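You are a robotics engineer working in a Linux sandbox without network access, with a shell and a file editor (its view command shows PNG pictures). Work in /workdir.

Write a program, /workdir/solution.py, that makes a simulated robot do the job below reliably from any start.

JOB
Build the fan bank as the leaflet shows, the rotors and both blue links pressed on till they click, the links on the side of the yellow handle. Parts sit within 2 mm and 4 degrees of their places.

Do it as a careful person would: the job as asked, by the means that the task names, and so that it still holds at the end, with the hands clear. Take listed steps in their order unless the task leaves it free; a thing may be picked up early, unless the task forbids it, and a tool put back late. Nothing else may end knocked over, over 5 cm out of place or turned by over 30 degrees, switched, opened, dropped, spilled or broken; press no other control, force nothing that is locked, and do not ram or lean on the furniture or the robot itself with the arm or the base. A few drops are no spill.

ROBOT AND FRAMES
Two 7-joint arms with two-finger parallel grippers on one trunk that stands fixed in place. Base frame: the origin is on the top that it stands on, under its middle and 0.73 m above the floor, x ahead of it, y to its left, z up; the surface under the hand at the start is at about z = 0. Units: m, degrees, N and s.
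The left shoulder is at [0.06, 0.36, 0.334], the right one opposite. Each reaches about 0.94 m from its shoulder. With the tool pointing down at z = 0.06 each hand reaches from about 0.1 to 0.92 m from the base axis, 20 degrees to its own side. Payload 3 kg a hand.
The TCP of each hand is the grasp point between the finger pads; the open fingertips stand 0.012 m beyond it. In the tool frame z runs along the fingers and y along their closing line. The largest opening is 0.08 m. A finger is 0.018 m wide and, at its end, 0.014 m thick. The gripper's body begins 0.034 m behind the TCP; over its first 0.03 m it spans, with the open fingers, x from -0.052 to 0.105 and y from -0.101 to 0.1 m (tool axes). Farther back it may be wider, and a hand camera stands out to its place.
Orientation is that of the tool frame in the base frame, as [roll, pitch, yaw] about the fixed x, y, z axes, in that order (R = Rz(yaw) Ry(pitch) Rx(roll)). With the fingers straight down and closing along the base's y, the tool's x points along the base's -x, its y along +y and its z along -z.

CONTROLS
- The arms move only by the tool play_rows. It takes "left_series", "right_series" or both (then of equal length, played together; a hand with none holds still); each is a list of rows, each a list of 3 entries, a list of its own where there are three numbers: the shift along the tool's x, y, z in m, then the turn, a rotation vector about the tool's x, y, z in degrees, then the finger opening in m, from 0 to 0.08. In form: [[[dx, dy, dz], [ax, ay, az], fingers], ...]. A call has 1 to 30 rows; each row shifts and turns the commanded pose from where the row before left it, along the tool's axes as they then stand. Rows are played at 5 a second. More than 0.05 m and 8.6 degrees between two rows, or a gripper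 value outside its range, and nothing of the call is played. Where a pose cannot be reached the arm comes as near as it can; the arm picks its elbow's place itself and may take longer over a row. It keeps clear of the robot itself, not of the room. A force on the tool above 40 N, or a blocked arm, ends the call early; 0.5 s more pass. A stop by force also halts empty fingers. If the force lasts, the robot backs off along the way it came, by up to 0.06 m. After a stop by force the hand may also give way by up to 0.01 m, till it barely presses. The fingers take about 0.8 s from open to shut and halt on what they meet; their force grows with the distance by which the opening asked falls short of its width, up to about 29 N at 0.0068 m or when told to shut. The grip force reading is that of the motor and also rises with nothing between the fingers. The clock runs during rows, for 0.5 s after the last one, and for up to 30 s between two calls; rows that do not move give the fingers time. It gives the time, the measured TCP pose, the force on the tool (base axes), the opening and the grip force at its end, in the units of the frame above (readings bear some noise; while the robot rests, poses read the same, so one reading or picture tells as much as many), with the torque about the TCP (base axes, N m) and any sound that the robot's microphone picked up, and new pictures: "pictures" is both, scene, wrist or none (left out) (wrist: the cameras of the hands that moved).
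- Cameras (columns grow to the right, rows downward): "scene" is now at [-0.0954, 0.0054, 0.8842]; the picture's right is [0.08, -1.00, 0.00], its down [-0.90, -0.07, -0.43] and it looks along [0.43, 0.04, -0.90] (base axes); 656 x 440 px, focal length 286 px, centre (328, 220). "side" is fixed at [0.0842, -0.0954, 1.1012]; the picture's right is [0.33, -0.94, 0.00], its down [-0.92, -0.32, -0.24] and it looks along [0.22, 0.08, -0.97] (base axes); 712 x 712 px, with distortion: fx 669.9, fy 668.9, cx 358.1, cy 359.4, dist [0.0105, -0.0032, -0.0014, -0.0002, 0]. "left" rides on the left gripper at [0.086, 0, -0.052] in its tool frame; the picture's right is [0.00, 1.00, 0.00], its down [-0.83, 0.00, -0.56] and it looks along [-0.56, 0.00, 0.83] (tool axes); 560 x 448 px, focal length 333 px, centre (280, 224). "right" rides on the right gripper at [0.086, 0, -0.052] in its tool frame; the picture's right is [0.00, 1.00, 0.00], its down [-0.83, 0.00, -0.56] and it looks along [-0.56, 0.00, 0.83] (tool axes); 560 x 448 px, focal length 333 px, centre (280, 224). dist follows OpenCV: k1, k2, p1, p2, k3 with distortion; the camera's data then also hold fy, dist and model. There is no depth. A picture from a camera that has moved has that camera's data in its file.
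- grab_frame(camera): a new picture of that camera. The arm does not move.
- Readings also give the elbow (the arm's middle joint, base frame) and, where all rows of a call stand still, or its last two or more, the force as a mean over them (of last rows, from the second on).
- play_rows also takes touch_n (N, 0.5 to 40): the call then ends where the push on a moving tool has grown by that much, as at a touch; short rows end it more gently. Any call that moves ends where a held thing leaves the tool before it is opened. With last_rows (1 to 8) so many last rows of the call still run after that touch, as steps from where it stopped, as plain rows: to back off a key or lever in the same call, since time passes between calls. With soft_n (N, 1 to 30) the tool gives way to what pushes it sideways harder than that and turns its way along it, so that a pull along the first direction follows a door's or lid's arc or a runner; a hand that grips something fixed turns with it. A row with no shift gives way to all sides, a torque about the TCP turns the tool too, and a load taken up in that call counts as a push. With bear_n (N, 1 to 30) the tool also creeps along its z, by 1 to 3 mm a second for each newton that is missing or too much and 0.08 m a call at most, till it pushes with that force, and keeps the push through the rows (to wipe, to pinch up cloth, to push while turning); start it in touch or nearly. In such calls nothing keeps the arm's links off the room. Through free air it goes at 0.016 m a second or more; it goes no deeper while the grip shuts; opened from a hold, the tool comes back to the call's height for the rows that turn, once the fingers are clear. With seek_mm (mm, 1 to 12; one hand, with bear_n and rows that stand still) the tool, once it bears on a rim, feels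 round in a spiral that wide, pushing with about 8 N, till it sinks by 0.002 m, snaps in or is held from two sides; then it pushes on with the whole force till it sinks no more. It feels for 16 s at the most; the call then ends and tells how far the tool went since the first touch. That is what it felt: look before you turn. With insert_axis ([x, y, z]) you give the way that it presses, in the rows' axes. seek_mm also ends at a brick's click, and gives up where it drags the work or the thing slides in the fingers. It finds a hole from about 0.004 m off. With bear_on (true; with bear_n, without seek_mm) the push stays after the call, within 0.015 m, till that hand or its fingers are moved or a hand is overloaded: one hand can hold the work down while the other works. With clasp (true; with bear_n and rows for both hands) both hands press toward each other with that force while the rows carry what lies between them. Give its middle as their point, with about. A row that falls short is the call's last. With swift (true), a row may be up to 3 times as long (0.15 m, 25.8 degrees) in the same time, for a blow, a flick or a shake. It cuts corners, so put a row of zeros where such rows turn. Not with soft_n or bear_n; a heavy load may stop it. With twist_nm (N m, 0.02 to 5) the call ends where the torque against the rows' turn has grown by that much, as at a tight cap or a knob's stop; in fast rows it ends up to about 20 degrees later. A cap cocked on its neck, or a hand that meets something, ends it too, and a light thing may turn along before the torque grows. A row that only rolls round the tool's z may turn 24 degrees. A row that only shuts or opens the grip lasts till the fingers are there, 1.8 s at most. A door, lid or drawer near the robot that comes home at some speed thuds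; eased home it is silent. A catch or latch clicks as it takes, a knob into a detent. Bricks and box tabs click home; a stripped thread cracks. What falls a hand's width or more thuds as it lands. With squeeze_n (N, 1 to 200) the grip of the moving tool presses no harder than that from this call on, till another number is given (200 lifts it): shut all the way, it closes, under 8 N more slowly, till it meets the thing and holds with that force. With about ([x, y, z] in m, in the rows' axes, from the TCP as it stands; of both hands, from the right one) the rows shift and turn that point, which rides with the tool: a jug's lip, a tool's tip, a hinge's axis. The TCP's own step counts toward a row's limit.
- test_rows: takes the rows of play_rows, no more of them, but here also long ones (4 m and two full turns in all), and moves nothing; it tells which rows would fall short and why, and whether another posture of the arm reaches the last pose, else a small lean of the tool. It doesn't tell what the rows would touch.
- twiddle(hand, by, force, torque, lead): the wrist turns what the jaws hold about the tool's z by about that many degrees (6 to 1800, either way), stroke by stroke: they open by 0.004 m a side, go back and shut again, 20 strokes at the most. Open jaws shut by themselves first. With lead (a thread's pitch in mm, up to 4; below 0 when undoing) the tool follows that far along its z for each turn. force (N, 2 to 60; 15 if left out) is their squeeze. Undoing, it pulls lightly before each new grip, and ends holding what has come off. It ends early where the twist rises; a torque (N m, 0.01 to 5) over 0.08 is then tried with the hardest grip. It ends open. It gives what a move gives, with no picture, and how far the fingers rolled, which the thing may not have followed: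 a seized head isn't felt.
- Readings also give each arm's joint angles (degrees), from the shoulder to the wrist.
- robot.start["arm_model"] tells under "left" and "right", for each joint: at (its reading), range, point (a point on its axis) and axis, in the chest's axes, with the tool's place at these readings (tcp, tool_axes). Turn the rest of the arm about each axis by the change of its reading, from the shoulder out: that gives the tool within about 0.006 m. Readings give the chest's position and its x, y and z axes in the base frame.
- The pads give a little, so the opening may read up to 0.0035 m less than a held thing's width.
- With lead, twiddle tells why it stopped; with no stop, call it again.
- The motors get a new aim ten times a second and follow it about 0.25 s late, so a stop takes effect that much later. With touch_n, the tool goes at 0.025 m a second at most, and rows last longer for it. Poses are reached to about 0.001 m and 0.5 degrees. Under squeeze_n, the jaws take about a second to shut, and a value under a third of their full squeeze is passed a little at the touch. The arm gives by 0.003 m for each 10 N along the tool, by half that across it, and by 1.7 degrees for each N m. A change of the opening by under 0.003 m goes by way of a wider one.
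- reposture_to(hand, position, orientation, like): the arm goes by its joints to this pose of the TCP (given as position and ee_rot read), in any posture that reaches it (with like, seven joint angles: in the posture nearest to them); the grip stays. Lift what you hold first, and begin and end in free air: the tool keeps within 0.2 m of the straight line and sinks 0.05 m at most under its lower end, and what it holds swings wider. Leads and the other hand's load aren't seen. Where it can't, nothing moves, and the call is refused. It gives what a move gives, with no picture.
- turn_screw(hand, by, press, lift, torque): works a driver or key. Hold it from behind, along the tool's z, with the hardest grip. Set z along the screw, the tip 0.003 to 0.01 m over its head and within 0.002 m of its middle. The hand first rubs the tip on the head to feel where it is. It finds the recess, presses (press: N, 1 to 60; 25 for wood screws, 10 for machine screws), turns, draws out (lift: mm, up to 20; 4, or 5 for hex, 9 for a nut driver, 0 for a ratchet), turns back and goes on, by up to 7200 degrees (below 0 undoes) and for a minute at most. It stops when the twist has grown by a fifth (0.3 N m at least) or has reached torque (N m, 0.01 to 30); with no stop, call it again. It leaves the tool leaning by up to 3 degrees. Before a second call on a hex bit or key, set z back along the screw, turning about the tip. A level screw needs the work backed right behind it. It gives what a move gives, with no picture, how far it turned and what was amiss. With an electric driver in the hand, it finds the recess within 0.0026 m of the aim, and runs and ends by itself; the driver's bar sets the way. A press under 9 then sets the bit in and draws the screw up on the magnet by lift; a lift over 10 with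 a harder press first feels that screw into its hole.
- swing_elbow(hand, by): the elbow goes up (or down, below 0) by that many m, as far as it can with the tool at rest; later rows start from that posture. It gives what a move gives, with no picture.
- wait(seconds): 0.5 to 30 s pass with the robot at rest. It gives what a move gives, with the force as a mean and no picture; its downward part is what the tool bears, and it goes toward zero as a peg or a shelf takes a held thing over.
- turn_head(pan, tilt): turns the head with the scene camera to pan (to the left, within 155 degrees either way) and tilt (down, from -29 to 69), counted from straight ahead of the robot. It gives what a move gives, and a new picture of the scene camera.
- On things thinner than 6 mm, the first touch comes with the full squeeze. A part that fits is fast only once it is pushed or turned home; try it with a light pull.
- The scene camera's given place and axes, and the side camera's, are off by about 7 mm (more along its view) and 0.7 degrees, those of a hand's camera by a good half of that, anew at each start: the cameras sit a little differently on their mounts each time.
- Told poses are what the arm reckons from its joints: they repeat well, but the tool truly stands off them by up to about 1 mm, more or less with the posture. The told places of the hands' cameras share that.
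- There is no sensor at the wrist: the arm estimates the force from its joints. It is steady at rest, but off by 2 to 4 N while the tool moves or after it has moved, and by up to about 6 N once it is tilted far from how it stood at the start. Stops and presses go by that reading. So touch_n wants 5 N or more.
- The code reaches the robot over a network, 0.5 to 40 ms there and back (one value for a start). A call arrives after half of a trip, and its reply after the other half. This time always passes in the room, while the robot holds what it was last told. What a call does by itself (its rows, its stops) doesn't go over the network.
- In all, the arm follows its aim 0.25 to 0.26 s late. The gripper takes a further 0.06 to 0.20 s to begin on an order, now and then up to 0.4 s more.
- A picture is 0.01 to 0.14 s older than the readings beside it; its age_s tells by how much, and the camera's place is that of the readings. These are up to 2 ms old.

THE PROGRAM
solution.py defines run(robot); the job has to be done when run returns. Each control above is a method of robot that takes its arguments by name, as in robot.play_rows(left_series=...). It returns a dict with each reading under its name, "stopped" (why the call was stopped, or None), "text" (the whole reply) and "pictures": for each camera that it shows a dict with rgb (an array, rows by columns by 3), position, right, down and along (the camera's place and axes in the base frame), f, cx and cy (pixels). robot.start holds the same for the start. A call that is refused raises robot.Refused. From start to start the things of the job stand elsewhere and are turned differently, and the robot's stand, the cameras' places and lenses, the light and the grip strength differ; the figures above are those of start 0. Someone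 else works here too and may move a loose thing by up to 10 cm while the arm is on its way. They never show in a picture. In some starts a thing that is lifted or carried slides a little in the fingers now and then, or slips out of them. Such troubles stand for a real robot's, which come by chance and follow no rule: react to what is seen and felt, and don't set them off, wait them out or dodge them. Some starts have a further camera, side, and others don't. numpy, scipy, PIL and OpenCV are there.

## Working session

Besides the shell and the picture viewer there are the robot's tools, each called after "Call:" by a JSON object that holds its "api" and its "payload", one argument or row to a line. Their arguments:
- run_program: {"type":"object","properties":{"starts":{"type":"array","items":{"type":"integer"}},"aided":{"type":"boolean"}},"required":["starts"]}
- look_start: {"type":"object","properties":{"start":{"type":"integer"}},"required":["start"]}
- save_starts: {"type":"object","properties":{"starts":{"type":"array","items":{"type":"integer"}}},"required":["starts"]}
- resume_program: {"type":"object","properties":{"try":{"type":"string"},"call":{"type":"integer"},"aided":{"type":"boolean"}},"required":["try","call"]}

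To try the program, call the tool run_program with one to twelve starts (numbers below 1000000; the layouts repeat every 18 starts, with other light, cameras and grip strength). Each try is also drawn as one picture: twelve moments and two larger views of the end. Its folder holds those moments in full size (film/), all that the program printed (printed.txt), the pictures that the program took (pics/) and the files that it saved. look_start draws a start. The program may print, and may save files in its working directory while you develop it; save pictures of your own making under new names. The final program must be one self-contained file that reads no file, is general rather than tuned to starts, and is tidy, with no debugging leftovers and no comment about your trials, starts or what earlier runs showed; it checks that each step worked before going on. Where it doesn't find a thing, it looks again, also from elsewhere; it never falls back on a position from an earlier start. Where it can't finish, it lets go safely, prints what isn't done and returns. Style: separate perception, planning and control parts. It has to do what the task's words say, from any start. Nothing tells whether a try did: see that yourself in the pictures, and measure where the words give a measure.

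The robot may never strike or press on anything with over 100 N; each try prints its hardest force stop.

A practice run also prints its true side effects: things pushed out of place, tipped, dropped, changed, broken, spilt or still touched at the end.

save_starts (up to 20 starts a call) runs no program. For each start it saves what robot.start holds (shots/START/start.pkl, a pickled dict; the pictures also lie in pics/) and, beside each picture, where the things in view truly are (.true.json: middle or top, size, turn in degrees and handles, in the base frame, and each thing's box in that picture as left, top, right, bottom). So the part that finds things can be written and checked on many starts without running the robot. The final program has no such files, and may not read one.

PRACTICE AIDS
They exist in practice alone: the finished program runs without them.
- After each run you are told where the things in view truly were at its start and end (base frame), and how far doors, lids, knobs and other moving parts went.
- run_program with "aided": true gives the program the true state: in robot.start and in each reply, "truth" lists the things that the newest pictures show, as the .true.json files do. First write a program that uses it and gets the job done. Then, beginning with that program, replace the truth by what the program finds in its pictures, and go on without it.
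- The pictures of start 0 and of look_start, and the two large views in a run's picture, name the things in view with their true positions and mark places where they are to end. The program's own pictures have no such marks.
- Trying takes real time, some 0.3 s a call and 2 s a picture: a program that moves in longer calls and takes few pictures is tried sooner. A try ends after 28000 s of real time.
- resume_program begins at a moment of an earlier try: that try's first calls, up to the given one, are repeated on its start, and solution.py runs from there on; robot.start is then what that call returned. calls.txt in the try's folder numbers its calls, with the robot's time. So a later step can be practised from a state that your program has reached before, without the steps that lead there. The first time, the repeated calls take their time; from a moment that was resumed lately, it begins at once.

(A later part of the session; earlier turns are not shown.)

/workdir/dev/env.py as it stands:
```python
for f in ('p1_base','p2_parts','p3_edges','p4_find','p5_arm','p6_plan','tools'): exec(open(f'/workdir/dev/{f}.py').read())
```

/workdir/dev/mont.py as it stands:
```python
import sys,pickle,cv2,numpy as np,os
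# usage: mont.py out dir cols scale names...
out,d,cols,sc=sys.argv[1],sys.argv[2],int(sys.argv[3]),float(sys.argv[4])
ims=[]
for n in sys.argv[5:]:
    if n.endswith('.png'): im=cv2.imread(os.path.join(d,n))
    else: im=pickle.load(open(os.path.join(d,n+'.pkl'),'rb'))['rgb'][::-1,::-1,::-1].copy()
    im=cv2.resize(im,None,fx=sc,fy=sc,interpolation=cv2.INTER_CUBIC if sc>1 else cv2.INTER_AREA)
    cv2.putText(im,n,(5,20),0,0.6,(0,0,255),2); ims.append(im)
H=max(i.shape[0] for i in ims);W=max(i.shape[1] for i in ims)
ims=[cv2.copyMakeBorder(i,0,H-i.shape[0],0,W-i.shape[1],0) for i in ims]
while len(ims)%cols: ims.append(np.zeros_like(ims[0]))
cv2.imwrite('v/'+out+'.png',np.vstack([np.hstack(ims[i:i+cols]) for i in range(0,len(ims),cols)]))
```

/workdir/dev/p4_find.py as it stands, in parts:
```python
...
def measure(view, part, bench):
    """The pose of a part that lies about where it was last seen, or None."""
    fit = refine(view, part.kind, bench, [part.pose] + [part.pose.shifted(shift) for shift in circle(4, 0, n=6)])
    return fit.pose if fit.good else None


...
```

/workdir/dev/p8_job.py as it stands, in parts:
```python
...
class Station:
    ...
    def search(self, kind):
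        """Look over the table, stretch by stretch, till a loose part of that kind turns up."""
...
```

```bash
cd /workdir && ls runs/011_start3 | head -20 && sed -n 1,110p runs/011_start3/printed.txt | cut -c1-200
```

```text
calls.txt
film
film.png
pics
printed.txt
solution.py
v001.pkl
v002.pkl
v003.pkl
v004.pkl
v005.pkl
v006.pkl
v007.pkl
v008.pkl
v009.pkl
v010.pkl
v011.pkl
v012.pkl
v013.pkl
v014.pkl
[29 32s] calib 5 mount [ 0.8  0.7 -6.5] [-0.5 -0.1  0.1] carrier [299.6 -15.3  19. ] [-0.  -0.  -0.3]
[33 36s] v6 stock F(445,-39,23/t0) R(404,-350,33/t0) R(279,-360,33/t0) R(279,-240,33/t0) L(496,-267,20/t0) L(490,-307,20/t0)
[55 63s] calib 5 mount [ 5.4  2.6 -6.4] [ 0.1 -0.2  0.4] carrier [299.7 -14.   19. ] [ 0. -0. -0.]
[59 68s] v12 stock F(445,-39,23/t0) R(404,-350,33/t0) R(279,-360,33/t0) R(279,-240,33/t0) L(496,-267,20/t0) L(490,-307,20/t0) F(557,-47,16/t0) H(474,279,38/t0) H(284,213,38/t0) H(313,433,32/t10) R(483
[62 73s] v13 stock R(404,-350,33/t0) R(279,-360,33/t0) H(474,279,38/t0) H(284,213,38/t0) H(313,433,32/t10) R(483,260,33/t0) F(442,-37,25/t0) R(280,-237,33/t0) L(506,-259,18/t90) L(491,-297,21/t0)
[62 73s] PLAN dust filter [442.3 -37.4  25.9] [ -0.1   0.  177.9] right cost 2.0 lean -10 open 64 seat [ 45  22  -8 134 -11  17  50]
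[70 86s]   v14 measure dust filter [442.3 -38.5  25.8] [  0.   -0.2 177.6] d[ 0.  -1.1 -0.1] [-0.1  0.2 -0.4] 0.91   TRUE [449. -39.  32.] y88.0 t0
[75 91s]     sink to 57.5 F7 left 0.7 F [-0.6  0.2 -0.4]
[76 91s]   v15 measure dust filter [442.7 -38.6  25.8] [  0.   -0.2 177.5] d[ 0.3 -0.   0. ] [-0.   0.1 -0.1] 0.69   TRUE [449. -39.  32.] y88.0 t0
[81 96s]     sink to 41.4 F7 left 0.6 F [-0.5  0.3  0. ]
[82 98s]     grasp True 49.1 39.3
[84 100s]   v16 hold d[-0.1  0.5 -0.5] [ 0.   1.1 -0.1] 0.79
[90 109s]   v17 hold d[ 0.  -0.1  0. ] [-0.1  0.  -0.1] 0.81
[90 109s]   v17 carrier None 0.00
[95 114s]     sink to 57.0 F7 left 0.3 F [-0.2  1.  -0.1]
[96 114s]   v18 hold d[-12.9  -0.  -22.9] [ 0.  32.4 -0.1] 0.91
[96 114s]   v18 carrier None 0.00
[102 122s]     sink to 34.6 F7 left 20.2 F [-2.6 -0.4  0.1]
the dust filter stopped 15 mm over its seat
[104 123s]   v19 hold d[ 0.  -1.4  0.1] [-0.5 -0.   0.4] 0.76
there is no way to set the dust filter down
[105 123s]   v20 hold d[-0.  -1.4 -0. ] [-0.   0.1 -0. ] 0.77
there is no way to set the dust filter down
[106 123s]   v21 hold d[-0.   0.1  0. ] [-0.1  0.   0. ] 0.78
there is no way to set the dust filter down
[107 123s]   v22 hold d[ 0.   0.9 -0. ] [-0.1 -0.  -0.1] 0.76
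there is no way to set the dust filter down
the dust filter has nowhere to go
[109 133s]     sink to 0.0 F7 left 54.0 F [ 0.6 -0.1  0.6]
[116 142s] v23 stock R(404,-350,33/t0) R(279,-360,33/t0) H(474,279,38/t0) H(313,433,32/t10) R(483,260,33/t0) R(280,-237,33/t0) L(506,-259,18/t90) L(491,-297,21/t0) F(311,-14,36/t0) H(286,212,39/t0)
[116 142s] PLAN dust filter [311.1 -14.8  36.3] [-0.   0.  -0.8] right cost 0.6 lean 10 open 64 seat [ 49   8  10 153  17  26  44]
[121 151s]   v24 measure dust filter [310.9 -14.7  36.5] [ 0.   0.2 -0.8] d[-0.2  0.1  0.2] [ 0.   0.1 -0. ] 0.77   TRUE [305. -14.  43.] y-91.0 t0
[126 155s]     sink to 68.6 F7 left -0.8 F [0.3 0.4 0.2]
[127 155s]   v25 measure dust filter None None 0.52 
the dust filter is not where it was seen
[131 159s] v26 stock R(404,-350,33/t0) R(279,-360,33/t0) H(474,279,38/t0) H(313,433,32/t10) R(483,260,33/t0) L(506,-259,18/t90) L(491,-297,21/t0) H(286,212,39/t0) F(311,-14,36/t0) R(278,-240,33/t0)
[131 159s] PLAN dust filter [311.5 -14.9  36.1] [-0.   0.1 -0.9] right cost 0.5 lean 10 open 64 seat [ 48   8  11 153  17  26  44]
[134 165s]   v27 measure dust filter [311.  -15.   36.5] [-0.   0.2 -0.8] d[-0.5 -0.   0.4] [-0.   0.1  0.1] 0.74   TRUE [305. -14.  43.] y-91.0 t0
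[139 169s]     sink to 68.6 F7 left -0.8 F [-0.3  0.4  0. ]
[140 169s]   v28 measure dust filter None None 0.47 
the dust filter is not where it was seen
[144 173s] v29 stock R(404,-350,33/t0) R(279,-360,33/t0) H(474,279,38/t0) H(313,433,32/t10) R(483,260,33/t0) L(506,-259,18/t90) L(491,-297,21/t0) R(278,-240,33/t0) F(311,-15,36/t0) H(286,211,38/t0)
[144 173s] PLAN dust filter [311.  -15.3  36.6] [-0.1  0.1 -0.9] right cost 0.5 lean 10 open 64 seat [ 48   8  11 153  17  26  44]
[147 179s]   v30 measure dust filter [310.9 -15.1  36.8] [-0.   0.2 -0.8] d[-0.1  0.2  0.2] [0.  0.1 0. ] 0.74   TRUE [305. -14.  43.] y-91.0 t0
[152 184s]     sink to 68.9 F7 left 0.1 F [-0.8  1.3  1.3]
[153 184s]   v31 measure dust filter None None 0.53 
the dust filter is not where it was seen
[157 188s] v32 stock R(404,-350,33/t0) R(279,-360,33/t0) H(474,279,38/t0) H(313,433,32/t10) R(483,260,33/t0) L(506,-259,18/t90) L(491,-297,21/t0) R(278,-240,33/t0) F(310,-15,36/t0) H(285,211,38/t0)
[157 188s] PLAN dust filter [310.9 -15.2  36.3] [-0.   0.1 -0.8] right cost 0.5 lean 10 open 64 seat [ 48   8  11 153  17  26  44]
[160 192s]   v33 measure dust filter [311.  -14.9  36.3] [ 0.   0.2 -0.9] d[ 0.1  0.3 -0. ] [ 0.   0.1 -0. ] 0.74   TRUE [305. -14.  43.] y-91.0 t0
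[165 197s]     sink to 68.4 F7 left -0.7 F [1.2 0.1 0.9]
[166 197s]   v34 measure dust filter None None 0.48 
the dust filter is not where it was seen
[170 201s] v35 stock R(404,-350,33/t0) R(279,-360,33/t0) H(474,279,38/t0) H(313,433,32/t10) R(483,260,33/t0) L(506,-259,18/t90) L(491,-297,21/t0) R(278,-240,33/t0) F(311,-15,36/t0) H(285,212,38/t0)
[170 201s] PLAN dust filter [311.3 -15.   36.3] [-0.   0.1 -0.8] right cost 0.5 lean 10 open 64 seat [ 48   8  11 153  17  26  44]
[173 207s]   v36 measure dust filter [310.8 -14.7  36.5] [-0.   0.1 -0.8] d[-0.5  0.3  0.2] [-0.   0.1  0. ] 0.75   TRUE [305. -14.  43.] y-91.0 t0
[178 212s]     sink to 68.6 F7 left -0.7 F [ 0.2  0.5 -0.1]
[179 212s]   v37 measure dust filter None None 0.45 
the dust filter is not where it was seen
[183 216s] v38 stock R(404,-350,33/t0) R(279,-360,33/t0) H(474,279,38/t0) H(313,433,32/t10) R(483,260,33/t0) L(506,-259,18/t90) L(491,-297,21/t0) R(278,-240,33/t0) F(310,-15,36/t0) H(286,211,38/t0)
[183 216s] PLAN dust filter [311.  -15.2  36.5] [ 0.   0.1 -0.8] right cost 0.5 lean 10 open 64 seat [ 48   8  11 153  17  26  44]
[186 222s]   v39 measure dust filter [311.  -14.9  36.7] [ 0.   0.2 -0.8] d[-0.   0.4  0.2] [0. 0. 0.] 0.75   TRUE [305. -14.  43.] y-91.0 t0
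[191 226s]     sink to 68.8 F7 left 0.1 F [-0.6  0.8  0.9]
[192 226s]   v40 measure dust filter None None 0.45 
the dust filter is not where it was seen
[196 231s] v41 stock R(404,-350,33/t0) R(279,-360,33/t0) H(474,279,38/t0) H(313,433,32/t10) R(483,260,33/t0) L(506,-259,18/t90) L(491,-297,21/t0) H(286,211,38/t0) F(311,-15,36/t0) R(278,-240,33/t0)
[196 231s] PLAN dust filter [311.1 -15.1  36.1] [ 0.   0.1 -0.8] right cost 0.5 lean 10 open 64 seat [ 48   8  11 153  17  26  44]
[199 236s]   v42 measure dust filter [310.9 -15.   36.5] [-0.   0.2 -0.9] d[-0.3  0.1  0.4] [-0.   0.1 -0.1] 0.73   TRUE [305. -14.  43.] y-91.0 t0
[204 240s]     sink to 68.6 F7 left 0.5 F [-0.9  1.   0. ]
[205 240s]   v43 measure dust filter None None 0.45 
the dust filter is not where it was seen
[209 244s] v44 stock R(404,-350,33/t0) R(279,-360,33/t0) H(474,279,38/t0) H(313,433,32/t10) R(483,260,33/t0) L(506,-259,18/t90) L(491,-297,21/t0) F(311,-15,36/t0) H(285,212,39/t0) R(278,-241,33/t0)
[209 244s] PLAN dust filter [311.1 -15.3  36.4] [-0.   0.1 -0.8] right cost 0.5 lean 10 open 64 seat [ 48   7  11 153  17  26  44]
[212 250s]   v45 measure dust filter [310.8 -14.8  36.4] [-0.   0.2 -0.8] d[-0.3  0.5 -0.1] [ 0.   0.1 -0. ] 0.75   TRUE [305. -14.  43.] y-91.0 t0
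[217 255s]     sink to 68.5 F7 left -0.3 F [ 0.   0.1 -0.2]
[218 255s]   v46 measure dust filter None None 0.50 
the dust filter is not where it was seen
[222 259s] v47 stock R(404,-350,33/t0) R(279,-360,33/t0) H(474,279,38/t0) H(313,433,32/t10) R(483,260,33/t0) L(506,-259,18/t90) L(491,-297,21/t0) H(285,212,39/t0) R(278,-241,33/t0) F(310,-15,37/t0)
[222 259s] PLAN dust filter [310.6 -15.4  37.6] [-0.1  0.2 -0.9] right cost 0.5 lean 10 open 64 seat [ 48   7  11 153  17  26  44]
[225 264s]   v48 measure dust filter [310.7 -14.7  36.6] [-0.   0.2 -0.8] d[ 0.1  0.7 -1. ] [ 0.1 -0.1  0. ] 0.75   TRUE [305. -14.  43.] y-91.0 t0
[230 269s]     sink to 68.7 F7 left 0.5 F [0.  0.8 0.7]
[231 269s]   v49 measure dust filter None None 0.48 
the dust filter is not where it was seen
[235 273s] v50 stock R(404,-350,33/t0) R(279,-360,33/t0) H(474,279,38/t0) H(313,433,32/t10) R(483,260,33/t0) L(506,-259,18/t90) L(491,-297,21/t0) H(285,212,39/t0) F(311,-15,36/t0) R(278,-241,33/t0)
[235 273s] PLAN dust filter [311.2 -15.2  36.2] [-0.   0.1 -0.8] right cost 0.5 lean 10 open 64 seat [ 48   8  11 153  17  26  44]
[238 278s]   v51 measure dust filter [310.9 -14.5  36.5] [ 0.   0.2 -0.8] d[-0.3  0.6  0.3] [ 0.   0.1 -0. ] 0.74   TRUE [305. -14.  43.] y-91.0 t0
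[243 283s]     sink to 68.6 F7 left -0.3 F [-0.2  1.1  0.2]
[244 283s]   v52 measure dust filter None None 0.47 
the dust filter is not where it was seen
[248 287s] v53 stock R(404,-350,33/t0) R(279,-360,33/t0) H(474,279,38/t0) H(313,433,32/t10) R(483,260,33/t0) L(506,-259,18/t90) L(491,-297,21/t0) R(278,-241,33/t0) F(310,-14,36/t0) H(285,212,38/t0)
[248 287s] PLAN dust filter [310.9 -14.7  36.5] [-0.   0.1 -0.8] right cost 0.5 lean 10 open 64 seat [ 48   8  11 153  17  26  44]
[251 293s]   v54 measure dust filter [310.8 -14.7  36.6] [-0.   0.2 -0.8] d[-0.2 -0.1  0. ] [-0.   0.1 -0. ] 0.73   TRUE [305. -14.  43.] y-91.0 t0
[252 295s]     sink to 68.7 F7 left -0.3 F [0.5 0.7 0.7]
[253 295s]   v55 measure dust filter None None 0.42 
the dust filter is not where it was seen
[257 299s] v56 stock R(404,-350,33/t0) R(279,-360,33/t0) H(474,279,38/t0) H(313,433,32/t10) R(483,260,33/t0) L(506,-259,18/t90) L(491,-297,21/t0) R(278,-241,33/t0) F(310,-14,36/t0) H(285,211,38/t0)
[257 299s] PLAN dust filter [310.9 -14.9  36.2] [-0.   0.1 -0.8] right cost 0.5 lean 10 open 64 seat [ 48   8  11 153  17  26  44]
[260 304s]   v57 measure dust filter [310.9 -14.8  36.6] [-0.   0.1 -0.9] d[-0.   0.1  0.4] [ 0.   0.  -0.1] 0.74   TRUE [305. -14.  43.] y-91.0 t0
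[265 309s]     sink to 68.6 F7 left -0.3 F [0.2 1.1 1.1]
[266 309s]   v58 measure dust filter None None 0.43 
the dust filter is not where it was seen
[270 313s] v59 stock R(404,-350,33/t0) R(279,-360,33/t0) H(474,279,38/t0) H(313,433,32/t10) R(483,260,33/t0) L(506,-259,18/t90) L(491,-297,21/t0) R(278,-241,33/t0) H(285,211,38/t0) F(310,-15,37/t0)
[270 313s] PLAN dust filter [310.6 -15.2  37.4] [-0.1  0.2 -0.9] right cost 0.5 lean 10 open 64 seat [ 49   7  10 153  17  26  44]
[273 319s]   v60 measure dust filter [310.8 -14.7  36.6] [-0.   0.2 -0.8] d[ 0.3  0.5 -0.8] [ 0.1 -0.   0.1] 0.76   TRUE [305. -14.  43.] y-91.0 t0
[278 323s]     sink to 68.7 F7 left 0.9 F [-0.9  1.5  0.4]
[279 323s]   v61 measure dust filter None None 0.45 
the dust filter is not where it was seen
[283 327s] v62 stock R(404,-350,33/t0) R(279,-360,33/t0) H(474,279,38/t0) H(313,433,32/t10) R(483,260,33/t0) L(506,-259,18/t90) L(491,-297,21/t0) R(278,-241,33/t0) F(311,-15,36/t0) H(285,212,38/t0)
[283 327s] PLAN dust filter [311.1 -15.3  36.4] [-0.   0.1 -0.9] right cost 0.5 lean 10 open 64 seat [ 48   8  11 153  17  26  44]
[286 332s]   v63 measure dust filter [310.9 -15.   36.7] [ 0.   0.2 -0.8] d[-0.3  0.3  0.3] [0.  0.1 0. ] 0.74   TRUE [305. -14.  43.] y-91.0 t0
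```

```bash
cd /workdir && python dev/mont.py a runs/011_start3 3 1 v015 v016 v017 v018 v019 v020
```

```text
(no output)
```

View /workdir/v/a.png

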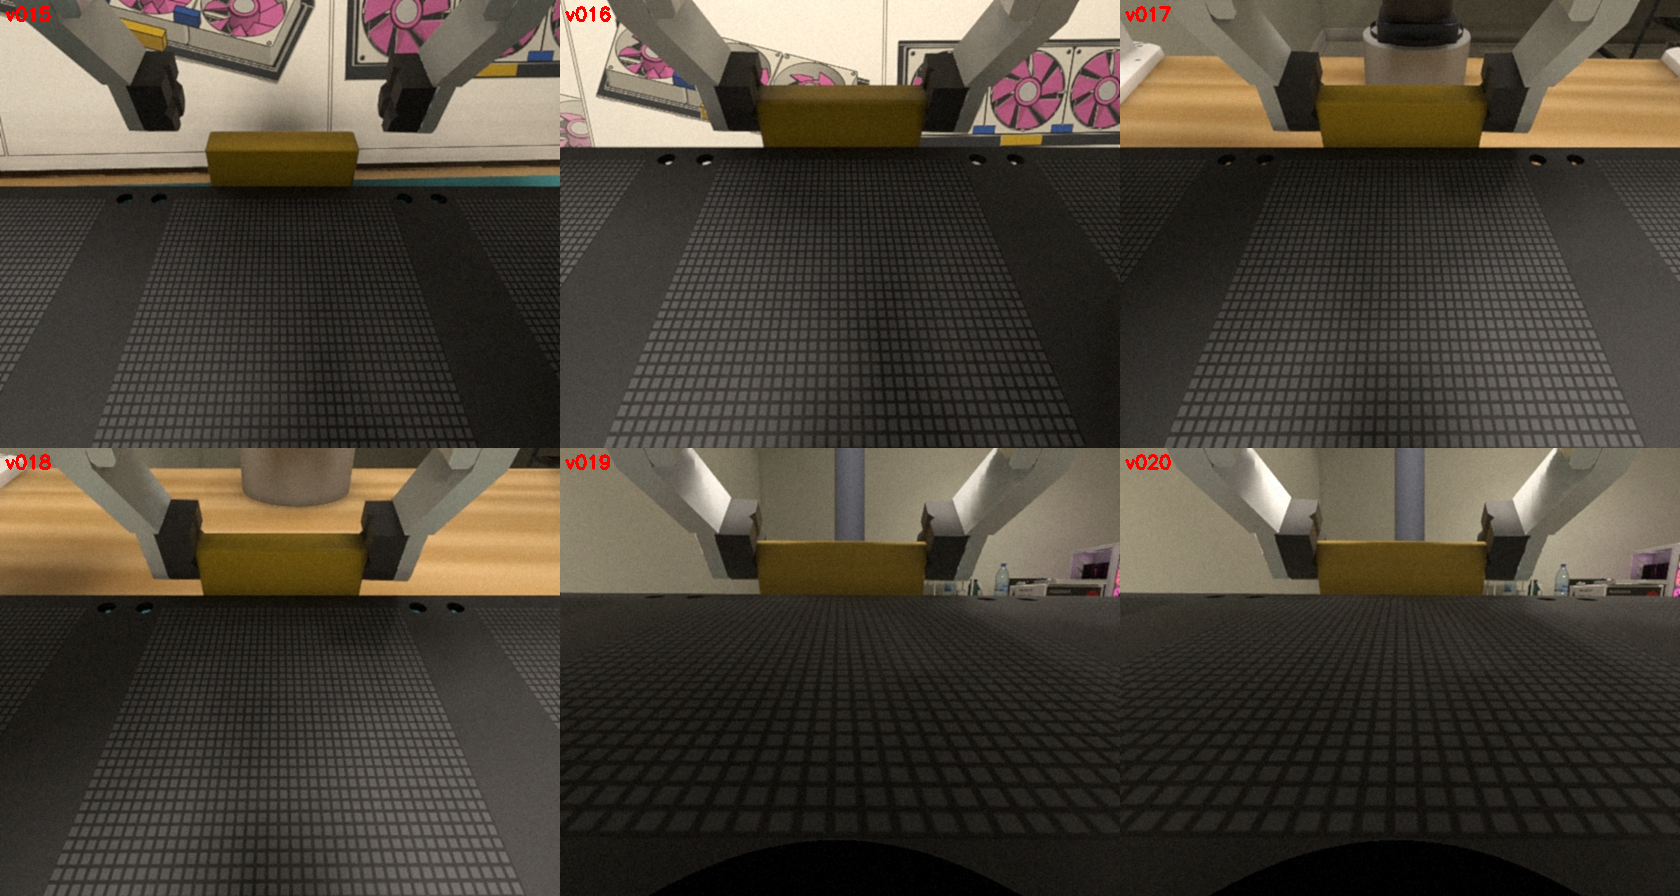

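```bash
cd /workdir && python - <<'E'
import re,glob
import numpy as np
for f in sorted(glob.glob('runs/01[01]_start*/printed.txt')):
    if 'start3' in f: continue
    print('==',f)
    for l in open(f):
        l=l.rstrip()
        m=re.search(r'(hold|measure.*?|carrier|stand) .*?d\[(.*?)\] \[(.*?)\] (\S+)',l)
        if m:
            a=np.array(m.group(2).split(),float); b=np.array(m.group(3).split(),float)
            if np.abs(a).max()>2.5 or (np.abs(b).max()>3 and 'rotor' not in l) or float(m.group(4))<0.62: print(l[:170])
        elif not l.startswith('[') or 'None' in l or 'NOT' in l or ('!' in l and 'snap' not in l and 'touch' not in l) or 'False' in l: print(l[:200])
E
```

```text
== runs/010_start0/printed.txt
[79 95s]    ! play_rows stopped in row 6 (left hand): the held thing left the tool; the commanded pose is now the measured one
the dust filter slipped out of the fingers
[106 125s]   v21 carrier None 0.00
[143 167s]   v26 carrier None 0.00
[146 170s]   v27 carrier None 0.00
[155 179s]   v28 carrier None 0.00
[211 236s]   v37 hold None 0.50
[366 400s]    ! play_rows stopped in row 1 (left hand): the force on the tool passed its limit at 40 N (the readings are from after the stop); the commanded pose is now the measured one
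[366 400s]     grasp False 30.4 0.1
the fingers did not get hold of the link
[408 446s]   v68 stand d[-0.3 -0.4  0.6] [0.  0.  0.1] 0.60
[428 469s]   v70 measure link [ 463.4 -260.3   21.4] [ -0.8  -0.7 -91.7] d[-0.1  3.2  0.3] [-0.2  2.2 -1. ] 0.87   TRUE [ 463. -259.   25.] y89.0 t0
[446 486s]   v73 hold d[-0.9 -2.9  0.3] [ 0.  -2.6  0.1] 0.78
[581 626s]   v94 measure link [256.9 -61.8  47.3] [ 4.   0.4 88.6] d[-0.8 -0.3 -0.3] [-0.3  4.1 -0.9] 0.68   TRUE [258. -61.  50.] y90.0 t0
[581 626s]   NOT SEATED link 0
[581 626s]   v94 measure link [257.4  31.9  47.3] [ 3.9 -0.  90.4] d[-1.  -0.6 -0.2] [0.  4.  0.9] 0.71   TRUE [258.  33.  50.] y-90.0 t0
[581 626s]   NOT SEATED link 1
[584 631s]   v95 measure link [259.1  32.1  47.2] [-0.4 -0.3 86. ] d[ 0.8  0.3 -0.1] [ 0.2 -0.1 -3.6] 0.59   TRUE [258.  33.  50.] y-90.0 t0
The fan bank is built.
== runs/011_start1/printed.txt
[70 84s]   v15 measure dust filter [ 402.8 -165.3   24.4] [-0.   0.3  0.1] d[ 0.8 -0.2 -1.1] [0.  0.2 0. ] 0.60   TRUE [ 396. -165.   32.] y-90.0 t0
[87 100s]   v18 carrier None 0.42
there is no way to set the link down
there is no way to set the link down
there is no way to set the link down
there is no way to set the link down
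there is no way to set the link down
the link has nowhere to go
[466 533s]   v80 hold d[-0.4 -0.2  1. ] [-0.2 -4.1  0.3] 0.78
[478 548s]    ! play_rows stopped in row 9 (right hand): the held thing left the tool; the commanded pose is now the measured one
the link slipped out of the fingers
[531 605s]   v90 measure link None None 0.54
[531 605s]   NOT SEATED link 0
[531 605s]   v90 measure link [ 207.2 -117.9   46.8] [ 4.8 -0.1 91.4] d[-1.7 -0.2 -0.2] [-0.1  4.7  1.2] 0.59   TRUE [ 209. -118.   50.] y90.0 t0
The fan bank is built.
== runs/011_start2/printed.txt
[73 90s]   v15 measure dust filter [402.8 -65.1  24.6] [0.  0.4 0. ] d[ 0.7  0.1 -0.8] [0.1 0.2 0.1] 0.59   TRUE [396. -65.  32.] y-90.0 t0
[90 107s]   v18 carrier None 0.36
[162 186s]   v29 hold d[ 0.3 -0.   1.2] [-0.1 -0.3  4.4] 0.85
the rotor slipped out of the fingers
[411 468s]   v69 hold d[-4.8  1.2  4.5] [0.1 2.2 0. ] 0.91
[518 584s]   v85 measure link [ 206.6 -111.6   47. ] [ 3.7 -0.  90.4] d[-1.3 -0.3 -0.2] [0.  3.6 0.4] 0.78   TRUE [ 209. -112.   50.] y90.0 t0
[518 584s]   v85 measure link [206.4 -16.1  46.9] [ 4.5 -0.  90.2] d[-1.5  1.3 -0.2] [0.  4.5 0.2] 0.75   TRUE [209. -18.  50.] y90.0 t0
The fan bank is built.
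== runs/011_start4/printed.txt
[92 109s]   v19 carrier None 0.46
[344 382s]   v59 measure link [ 359.2 -333.5   17.4] [86.6  0.3 11.2] d[-0.2 -0.1 -1.1] [-3.3 -0.4 -0.2] 0.93   TRUE [ 360. -337.   19.] y11.0 t90
[443 489s]   v73 hold d[-0.2  0.8  0.8] [-0.  -3.7  0. ] 0.84
[513 565s]   v83 measure link [ 257.4 -162.    46.9] [ 3.9  0.2 89.7] d[-1.5  0.1 -0.2] [-0.1  3.9 -0.5] 0.73   TRUE [ 258. -162.   50.] y90.0 t0
[513 565s]   v83 measure link [257.2 -68.6  46.6] [ 4.   0.2 90.6] d[-1.3 -0.5 -0.2] [-0.   4.   0.4] 0.76   TRUE [258. -68.  50.] y91.0 t0
The fan bank is built.
== runs/011_start5/printed.txt
[392 446s]   v65 hold d[ 0.3 -0.1  0.6] [-0.  -6.8  0. ] 0.86
[456 517s]   v74 measure link None None 0.54
[456 517s]   NOT SEATED link 0
the link does not sit right
[481 545s]    ! play_rows heard: pop
[482 545s]   v79 hold d[-2.4  0.  10.1] [  0.3 -33.9  -0.2] 0.71
[488 552s]   v80 hold d[11.3  1.2 -7.3] [  0.3 -37.9  -0.2] 0.70
[546 626s]   v88 measure link [ 465.8 -359.4   21.9] [  0.   0. -90.] d[-0.6 -0.2  1.3] [ 0.1  3.3 -0.2] 0.91   TRUE [ 466. -359.   25.] y-90.0 t0
[579 658s]   v93 measure link None None 0.54
[579 658s]   NOT SEATED link 0
the link does not sit right
[589 670s]   v96 measure link [ 260.5 -161.8   44.2] [ 0.   0.  91.8] d[1.2 1.9 3.4] [-1.5 -2.3  1.4] 0.63   TRUE [ 259. -162.   50.] y-90.0 t0
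[595 675s]   v97 measure link [ 258.5 -161.8   46.9] [ 0.  0. 90.] d[-1.9 -0.   2.8] [-0.  -0.  -1.9] 0.73   TRUE [ 259. -162.   50.] y-90.0 t0
[668 765s]   v107 hold d[-0.3 -0.1  0.7] [-0.1 -4.1  0. ] 0.85
[731 827s]   v117 measure link None None 0.52
[731 827s]   NOT SEATED link 0
[731 827s]   v117 measure link None None 0.53
[731 827s]   NOT SEATED link 1
The fan bank is built.
== runs/011_start6/printed.txt
the dust filter stopped 15 mm over its seat
[106 122s]   v21 carrier d[-0.1  0.  -0. ] [-0. -0.  0.] 0.57
[209 234s]   v38 hold d[0.2 0.1 0.5] [ 1.4 -0.4  3.8] 0.83
[275 312s]   v47 measure rotor None None 0.01
the rotor is not where it was seen
[404 460s]   v69 hold d[-0.6  0.1  0.5] [ 0.  -6.8  0. ] 0.88
[408 464s]   v70 hold d[-0.7 -0.   0.1] [ 0.5  4.1 -0.2] 0.82
[462 526s]   v78 measure link None None 0.42
[462 526s]   NOT SEATED link 0
the link does not sit right
[486 550s]    ! play_rows heard: pop
[491 556s]   v84 hold d[-0.  -0.3  0. ] [ 0.2 -0.2 -0.1] 0.59
[524 598s]   v88 hold d[0.6 1.  0.1] [-0.2 -6.9  0.1] 0.81
[583 656s]   v97 measure link [ 257.4 -161.6   47. ] [ 0.  0. 88.] d[0.  0.1 0.3] [-0.1  0.  -1.4] 0.59   TRUE [ 258. -161.   50.] y-91.0 t0
the link slipped out of the fingers
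there is no way to set the link down
there is no way to set the link down
there is no way to set the link down
there is no way to set the link down
there is no way to set the link down
the link has nowhere to go
[694 794s]    ! play_rows left hand out of reach, approached as far as the arm can: row 4 (row 4: the arm would meet the robot's body; short by 0.003 m and 0.0 degrees)
[695 794s]    ! play_rows left hand out of reach, approached as far as the arm can: row 1 (row 1: the arm would meet the robot's body; short by 0.005 m and 0.0 degrees)
the fingers did not get hold of the link
the link is not where it was seen
[766 881s]   v130 hold d[ 0.4 -0.4  0.4] [ 0.  -7.6 -0. ] 0.84
the link slipped out of the fingers
[831 960s]   v140 hold d[-2.4 -0.3  2.6] [ 0.1 -6.9 -0.1] 0.80
[836 965s]   v141 hold d[-5.1  0.1  2.2] [ 0.2 -7.7 -0.2] 0.78
[842 972s]   v142 hold d[ 4.1 -0.  -2. ] [ 0.2  8.8 -0. ] 0.90
[898 1031s]   v150 measure rotor [ 298.1 -114.8   45. ] [-0.  -0.  -0.6] d[-0.5  0.2 -1. ] [0.1 0.1 0. ] 0.59   TRUE [ 299. -115.   36.] y-61.0 t0
[898 1031s]   v150 measure link [ 255.9 -161.4   46.8] [ 4.5 -0.  88.7] d[-1.   0.2 -0.2] [ 0.2  4.6 -0.8] 0.73   TRUE [ 258. -161.   50.] y-91.0 t0
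[898 1031s]   v150 measure link [256.9 -67.7  46.6] [ 3.8  0.2 89.8] d[-0.9 -0.  -0.2] [-0.   3.9  0.4] 0.68   TRUE [258. -67.  50.] y-91.0 t0
The fan bank is built.
```

```bash
cd /workdir && sed -n 12,34p runs/011_start6/printed.txt | cut -c1-170; echo; sed -n 8,60p runs/010_start0/printed.txt | cut -c1-170; python dev/t_m.py 011_start6 17 18 19 20 21 22 78 97
```

```text
[80 100s]   v16 hold d[ 0.1  1.1 -0.7] [ 0.  -0.2 -0.1] 0.87
[83 102s]   v17 hold d[ 0.7 -0.2  0. ] [-0.   0.4  0.1] 0.83
[83 102s]   v17 carrier d[-0.3 -0.2 -0.1] [0.1 0.  0.1] 0.85
[88 108s]     sink to 54.4 F7 left -0.8 F [-0.7  0.1 -2.2]
[89 108s]   v18 hold d[ 0.2  0.4 -0.7] [ 0.1 -0.6 -0.2] 0.94
[89 108s]   v18 carrier d[ 0. -0.  0.] [ 0.  0. -0.] 0.62
[95 113s]     sink to 31.1 F7 left 20.4 F [-0.1 -1.1  0.1]
the dust filter stopped 15 mm over its seat
[97 115s]   v19 hold d[ 0.1 -0.1 -0. ] [-0.1  0.1  0.1] 0.86
[100 116s]   v20 hold d[ 0.  -0.1 -0. ] [0. 0. 0.] 0.86
[100 116s]   v20 carrier d[0.1 0.1 0.3] [-0.1 -0.   0. ] 0.89
[105 122s]     sink to 54.3 F7 left -0.7 F [-1.6 -0.3 -1.1]
[106 122s]   v21 hold d[ 0.  -1.1 -0.5] [ 0.1 -0.5 -0.1] 0.94
[106 122s]   v21 carrier d[-0.1  0.  -0. ] [-0. -0.  0.] 0.57
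[112 128s]     sink to 31.2 F7 left 5.5 F [-0.2 -0.2  0.7]
[112 128s]     pressed dust filter left 0.4 d[-0.9 -0.1  0.4] [-0.4  0.1 -0. ]
[115 131s]   v22 carrier d[ 0.1 -0.1  0.1] [ 0.  -0.2 -0. ] 0.88
[115 131s]   v22 measure dust filter [ 300.2 -114.6   21.7] [-0.1  0.1 -0. ] d[ 0.2  0.5 -0.4] [-0.2  0.3  0.2] 0.72   TRUE [ 294. -114.   28.] y-90.0 t0
[115 131s]   SEATED dust filter 0
[115 131s] PLAN housing [184.6 109.2  34. ] [ -1.1 -12.1   7.7] right cost 1.5 lean 9 open 37 seat [ 64  19  11 131  -4  42  41]
[123 144s]   v23 measure housing [185.  108.8  34.3] [ -1.6 -11.    7.7] d[ 0.3 -0.4  0.3] [-0.7  1.1 -0.1] 0.93   TRUE [187. 109.  22.] y8.0 t11
[128 149s]     sink to 65.2 F7 left 0.2 F [-0.6 -3.1  1.8]
[129 149s]   v24 measure housing [185.  108.9  34.3] [ -1.5 -11.1   7.7] d[ 0.   0.1 -0. ] [ 0.1 -0.2  0. ] 0.88   TRUE [187. 109.  22.] y8.0 t11

[71 86s]     sink to 57.7 F7 left 0.8 F [ 1.   0.6 -0.2]
[72 86s]   v15 measure dust filter [451.9 -15.8  24.8] [0.3 1.  0.1] d[ 0.1  0.  -0.7] [0.3 0.7 0.2] 0.73   TRUE [446. -15.  32.] y-90.0 t0
[77 91s]     sink to 41.6 F7 left 0.0 F [-0.7 -1.2  1.3]
[78 93s]     grasp True 49.5 28.6
[79 95s]    ! play_rows stopped in row 6 (left hand): the held thing left the tool; the commanded pose is now the measured one
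the dust filter slipped out of the fingers
[83 100s] v16 stock R(404,-350,33/t1) R(279,-360,33/t0) L(439,-423,18/t90) H(350,382,38/t0) H(188,233,35/t10) H(382,246,39/t0) R(279,-240,33/t0) F(446,-16,25/t0) L(390,-2
[83 100s] PLAN dust filter [446.9 -16.2  25.6] [0.  0.1 0.4] left cost 0.5 lean 10 open 64 seat [ 40  20   7 132   9  36  40]
[87 107s]   v17 measure dust filter [447.  -16.4  25.6] [0.  0.3 0.5] d[ 0.  -0.2  0.1] [0.  0.2 0. ] 0.82   TRUE [441. -15.  32.] y-89.0 t0
[88 109s]     sink to 57.9 F7 left 0.2 F [-1.2  0.3  1.1]
[89 109s]   v18 measure dust filter [447.1 -16.1  24.6] [0.  1.4 0.6] d[ 0.2  0.2 -1.1] [0.  1.2 0.1] 0.75   TRUE [441. -15.  32.] y-89.0 t0
[94 114s]     sink to 41.8 F7 left 0.3 F [-0.2  1.   2.3]
[95 116s]     grasp True 49.5 28.4
[97 118s]   v19 hold d[ 0.8 -1.  -1.6] [-0.2 -1.4 -0.6] 0.96
[100 120s]   v20 hold d[ 0.4 -0.4 -0. ] [0.  0.1 0.2] 0.87
[100 120s]   v20 carrier d[ 0.1 -0.2 -0. ] [-0.   0.  -0.1] 0.94
[105 125s]     sink to 55.4 F7 left -0.5 F [-1.1 -0.7 -0.4]
[106 125s]   v21 hold d[0.7 0.2 0.2] [0.3 0.1 0.5] 0.79
[106 125s]   v21 carrier None 0.00
[113 132s]     sink to 32.3 F7 left 5.7 F [-0.7  1.1  0.7]
[113 132s]     pressed dust filter left 0.6 d[-0.4  0.4  0.6] [-0.1  0.2 -0. ]
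[116 135s]   v22 carrier d[0.1 0.3 0.5] [ 0.1 -0.1  0.2] 0.93
[116 135s]   v22 measure dust filter [300.8 -15.3  21.8] [ 0.   0.3 -0.1] d[ 0.9  0.4 -0.6] [-0.   0.3 -0. ] 0.64   TRUE [295. -15.  28.] y-90.0 t0
[116 135s]   SEATED dust filter 0
[116 135s] PLAN housing [188.8 233.2  35.9] [ -3.9 -10.1  23.2] right cost 2.2 lean 9 open 37 seat [ 36  39  41 114 -25  37  97]
[124 148s]   v23 measure housing [189.6 233.8  35.5] [-4.3 -9.8 23.3] d[ 0.9  0.7 -0.4] [-0.5  0.1  0. ] 0.86   TRUE [192. 234.  23.] y23.0 t11
[129 152s]     sink to 64.2 F7 left 0.5 F [0.3 0.2 0. ]
[130 152s]   v24 measure housing [189.5 233.6  35.4] [-4.2 -9.8 23.3] d[-0.1 -0.2 -0.1] [0.  0.1 0.1] 0.80   TRUE [192. 234.  23.] y23.0 t11
[135 158s]     sink to 30.4 F7 left -0.4 F [-1.5  0.4  0.5]
[136 160s]     grasp True 22.9 29.2
[138 162s]   v25 hold d[-0.1 -0.8 -0. ] [ 0.   0.3 -0.1] 0.85
[143 167s]   v26 hold d[0.2 0.6 0.1] [-0.1 -0.   0.1] 0.84
[143 167s]   v26 carrier None 0.00
[145 170s]     sink to 56.6 F7 left 0.1 F [-0.4 -1.5 -0.6]
[146 170s]   v27 hold d[ 0.  -0.4  0.3] [-0. -0.  0.] 0.87
[146 170s]   v27 carrier None 0.00
[152 176s]     sink to 36.8 F7 left 4.6 F [-0.8 -0.6  0.6]
[152 176s]     pressed housing left -0.5 d[ 0.   0.4 -0.5] [ 0.2 -0.1 -0.1]
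[155 179s]   v28 carrier None 0.00
[155 179s]   v28 measure housing [ 299.8 -109.4   46.5] [-0.3  0.1 -0.1] d[ 0.2  0.4 -0.5] [-0.3  0.1  0. ] 0.85   TRUE [ 300. -109.   35.] y90.0 t0
[155 179s]   SEATED housing 0
[155 179s] PLAN housing [382.8 247.   39.8] [ -0.3  -0.  -20.6] right cost 0.5 lean 0 open 37 seat [56 42  7 93 -7 45 27]
[159 183s]   v29 measure housing [382.9 247.7  38.7] [ -0.3   0.  -20.6] d[ 0.1  0.7 -1.1] [0.1 0.  0.1] 0.87   TRUE [383. 248.  27.] y-21.0 t0
[164 188s]     sink to 54.6 F7 left -0.4 F [-0.3 -1.1  0.9]
[165 188s]   v30 measure housing [382.9 248.2  39.1] [ -0.2   0.1 -20.5] d[0.  0.5 0.4] [0.1 0.  0.1] 0.87   TRUE [383. 248.  27.] y-21.0 t0
[170 194s]     sink to 31.6 F7 left -0.7 F [-1.  -0.5  0.9]
[171 195s]     grasp True 23.1 28.8
[173 197s]   v31 hold d[-0.1 -0.1  0.3] [-0.1  0.2 -0. ] 0.63
[177 201s]   v32 hold d[0.3 0.1 0.1] [ 0.3 -0.2  2.1] 0.75
[177 201s]   v32 carrier d[-0.   0.1  0.1] [-0.1  0.3 -0.1] 0.77
[182 206s]     sink to 54.2 F7 left -0.4 F [-0.3 -0.6 -0.4]
[183 206s]   v33 hold d[0.  0.2 0.5] [-0. -0.  0.] 0.78
[183 206s]   v33 carrier d[-0.1  0.1 -0.3] [ 0.1 -0.   0.1] 0.75
17 dust filter hold d[ 0.7 -0.2  0. ] [-0.   0.4  0.1] [-55.2   0.9   5.4] 0.83 carrier d[-0.3 -0.2 -0.1] [0.1 0.  0.1] 0.85 0.2s
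18 dust filter hold d[ 0.2  0.4 -0.7] [ 0.1 -0.6 -0.2] [-55.    1.3   4.7] 0.94 carrier d[-0.3  0.  -0. ] [ 0.  -0.  -0.1] 0.61 0.2s
19 dust filter hold d[ 0.1 -0.1 -0. ] [-0.1  0.1  0.1] [-54.9   1.3   4.7] 0.86 carrier d[-0.3 -0.1  0.1] [ 0.1 -0.   0.1] 0.90 0.2s
20 dust filter hold d[ 0.  -0.1 -0. ] [0. 0. 0.] [-54.8   1.2   4.7] 0.86 carrier d[-0.2 -0.1  0.2] [-0.1 -0.   0. ] 0.89 0.2s
21 dust filter hold d[ 0.  -1.1 -0.5] [ 0.1 -0.5 -0.1] [-54.8   0.1   4.2] 0.94 carrier d[-0.1  0.  -0. ] [-0. -0.  0.] 0.58 0.2s
22 carrier d[-0.1 -0.1  0.2] [ 0.1 -0.3  0. ] 0.88 0.0s
78 carrier d[-0.1  0.1 -0.4] [ 0.1  0.1 -0.1] 0.66 0.2s
97 carrier d[-1.  -0.1 -0.3] [ 0.1  0.  -0.3] 0.69 0.2s
```

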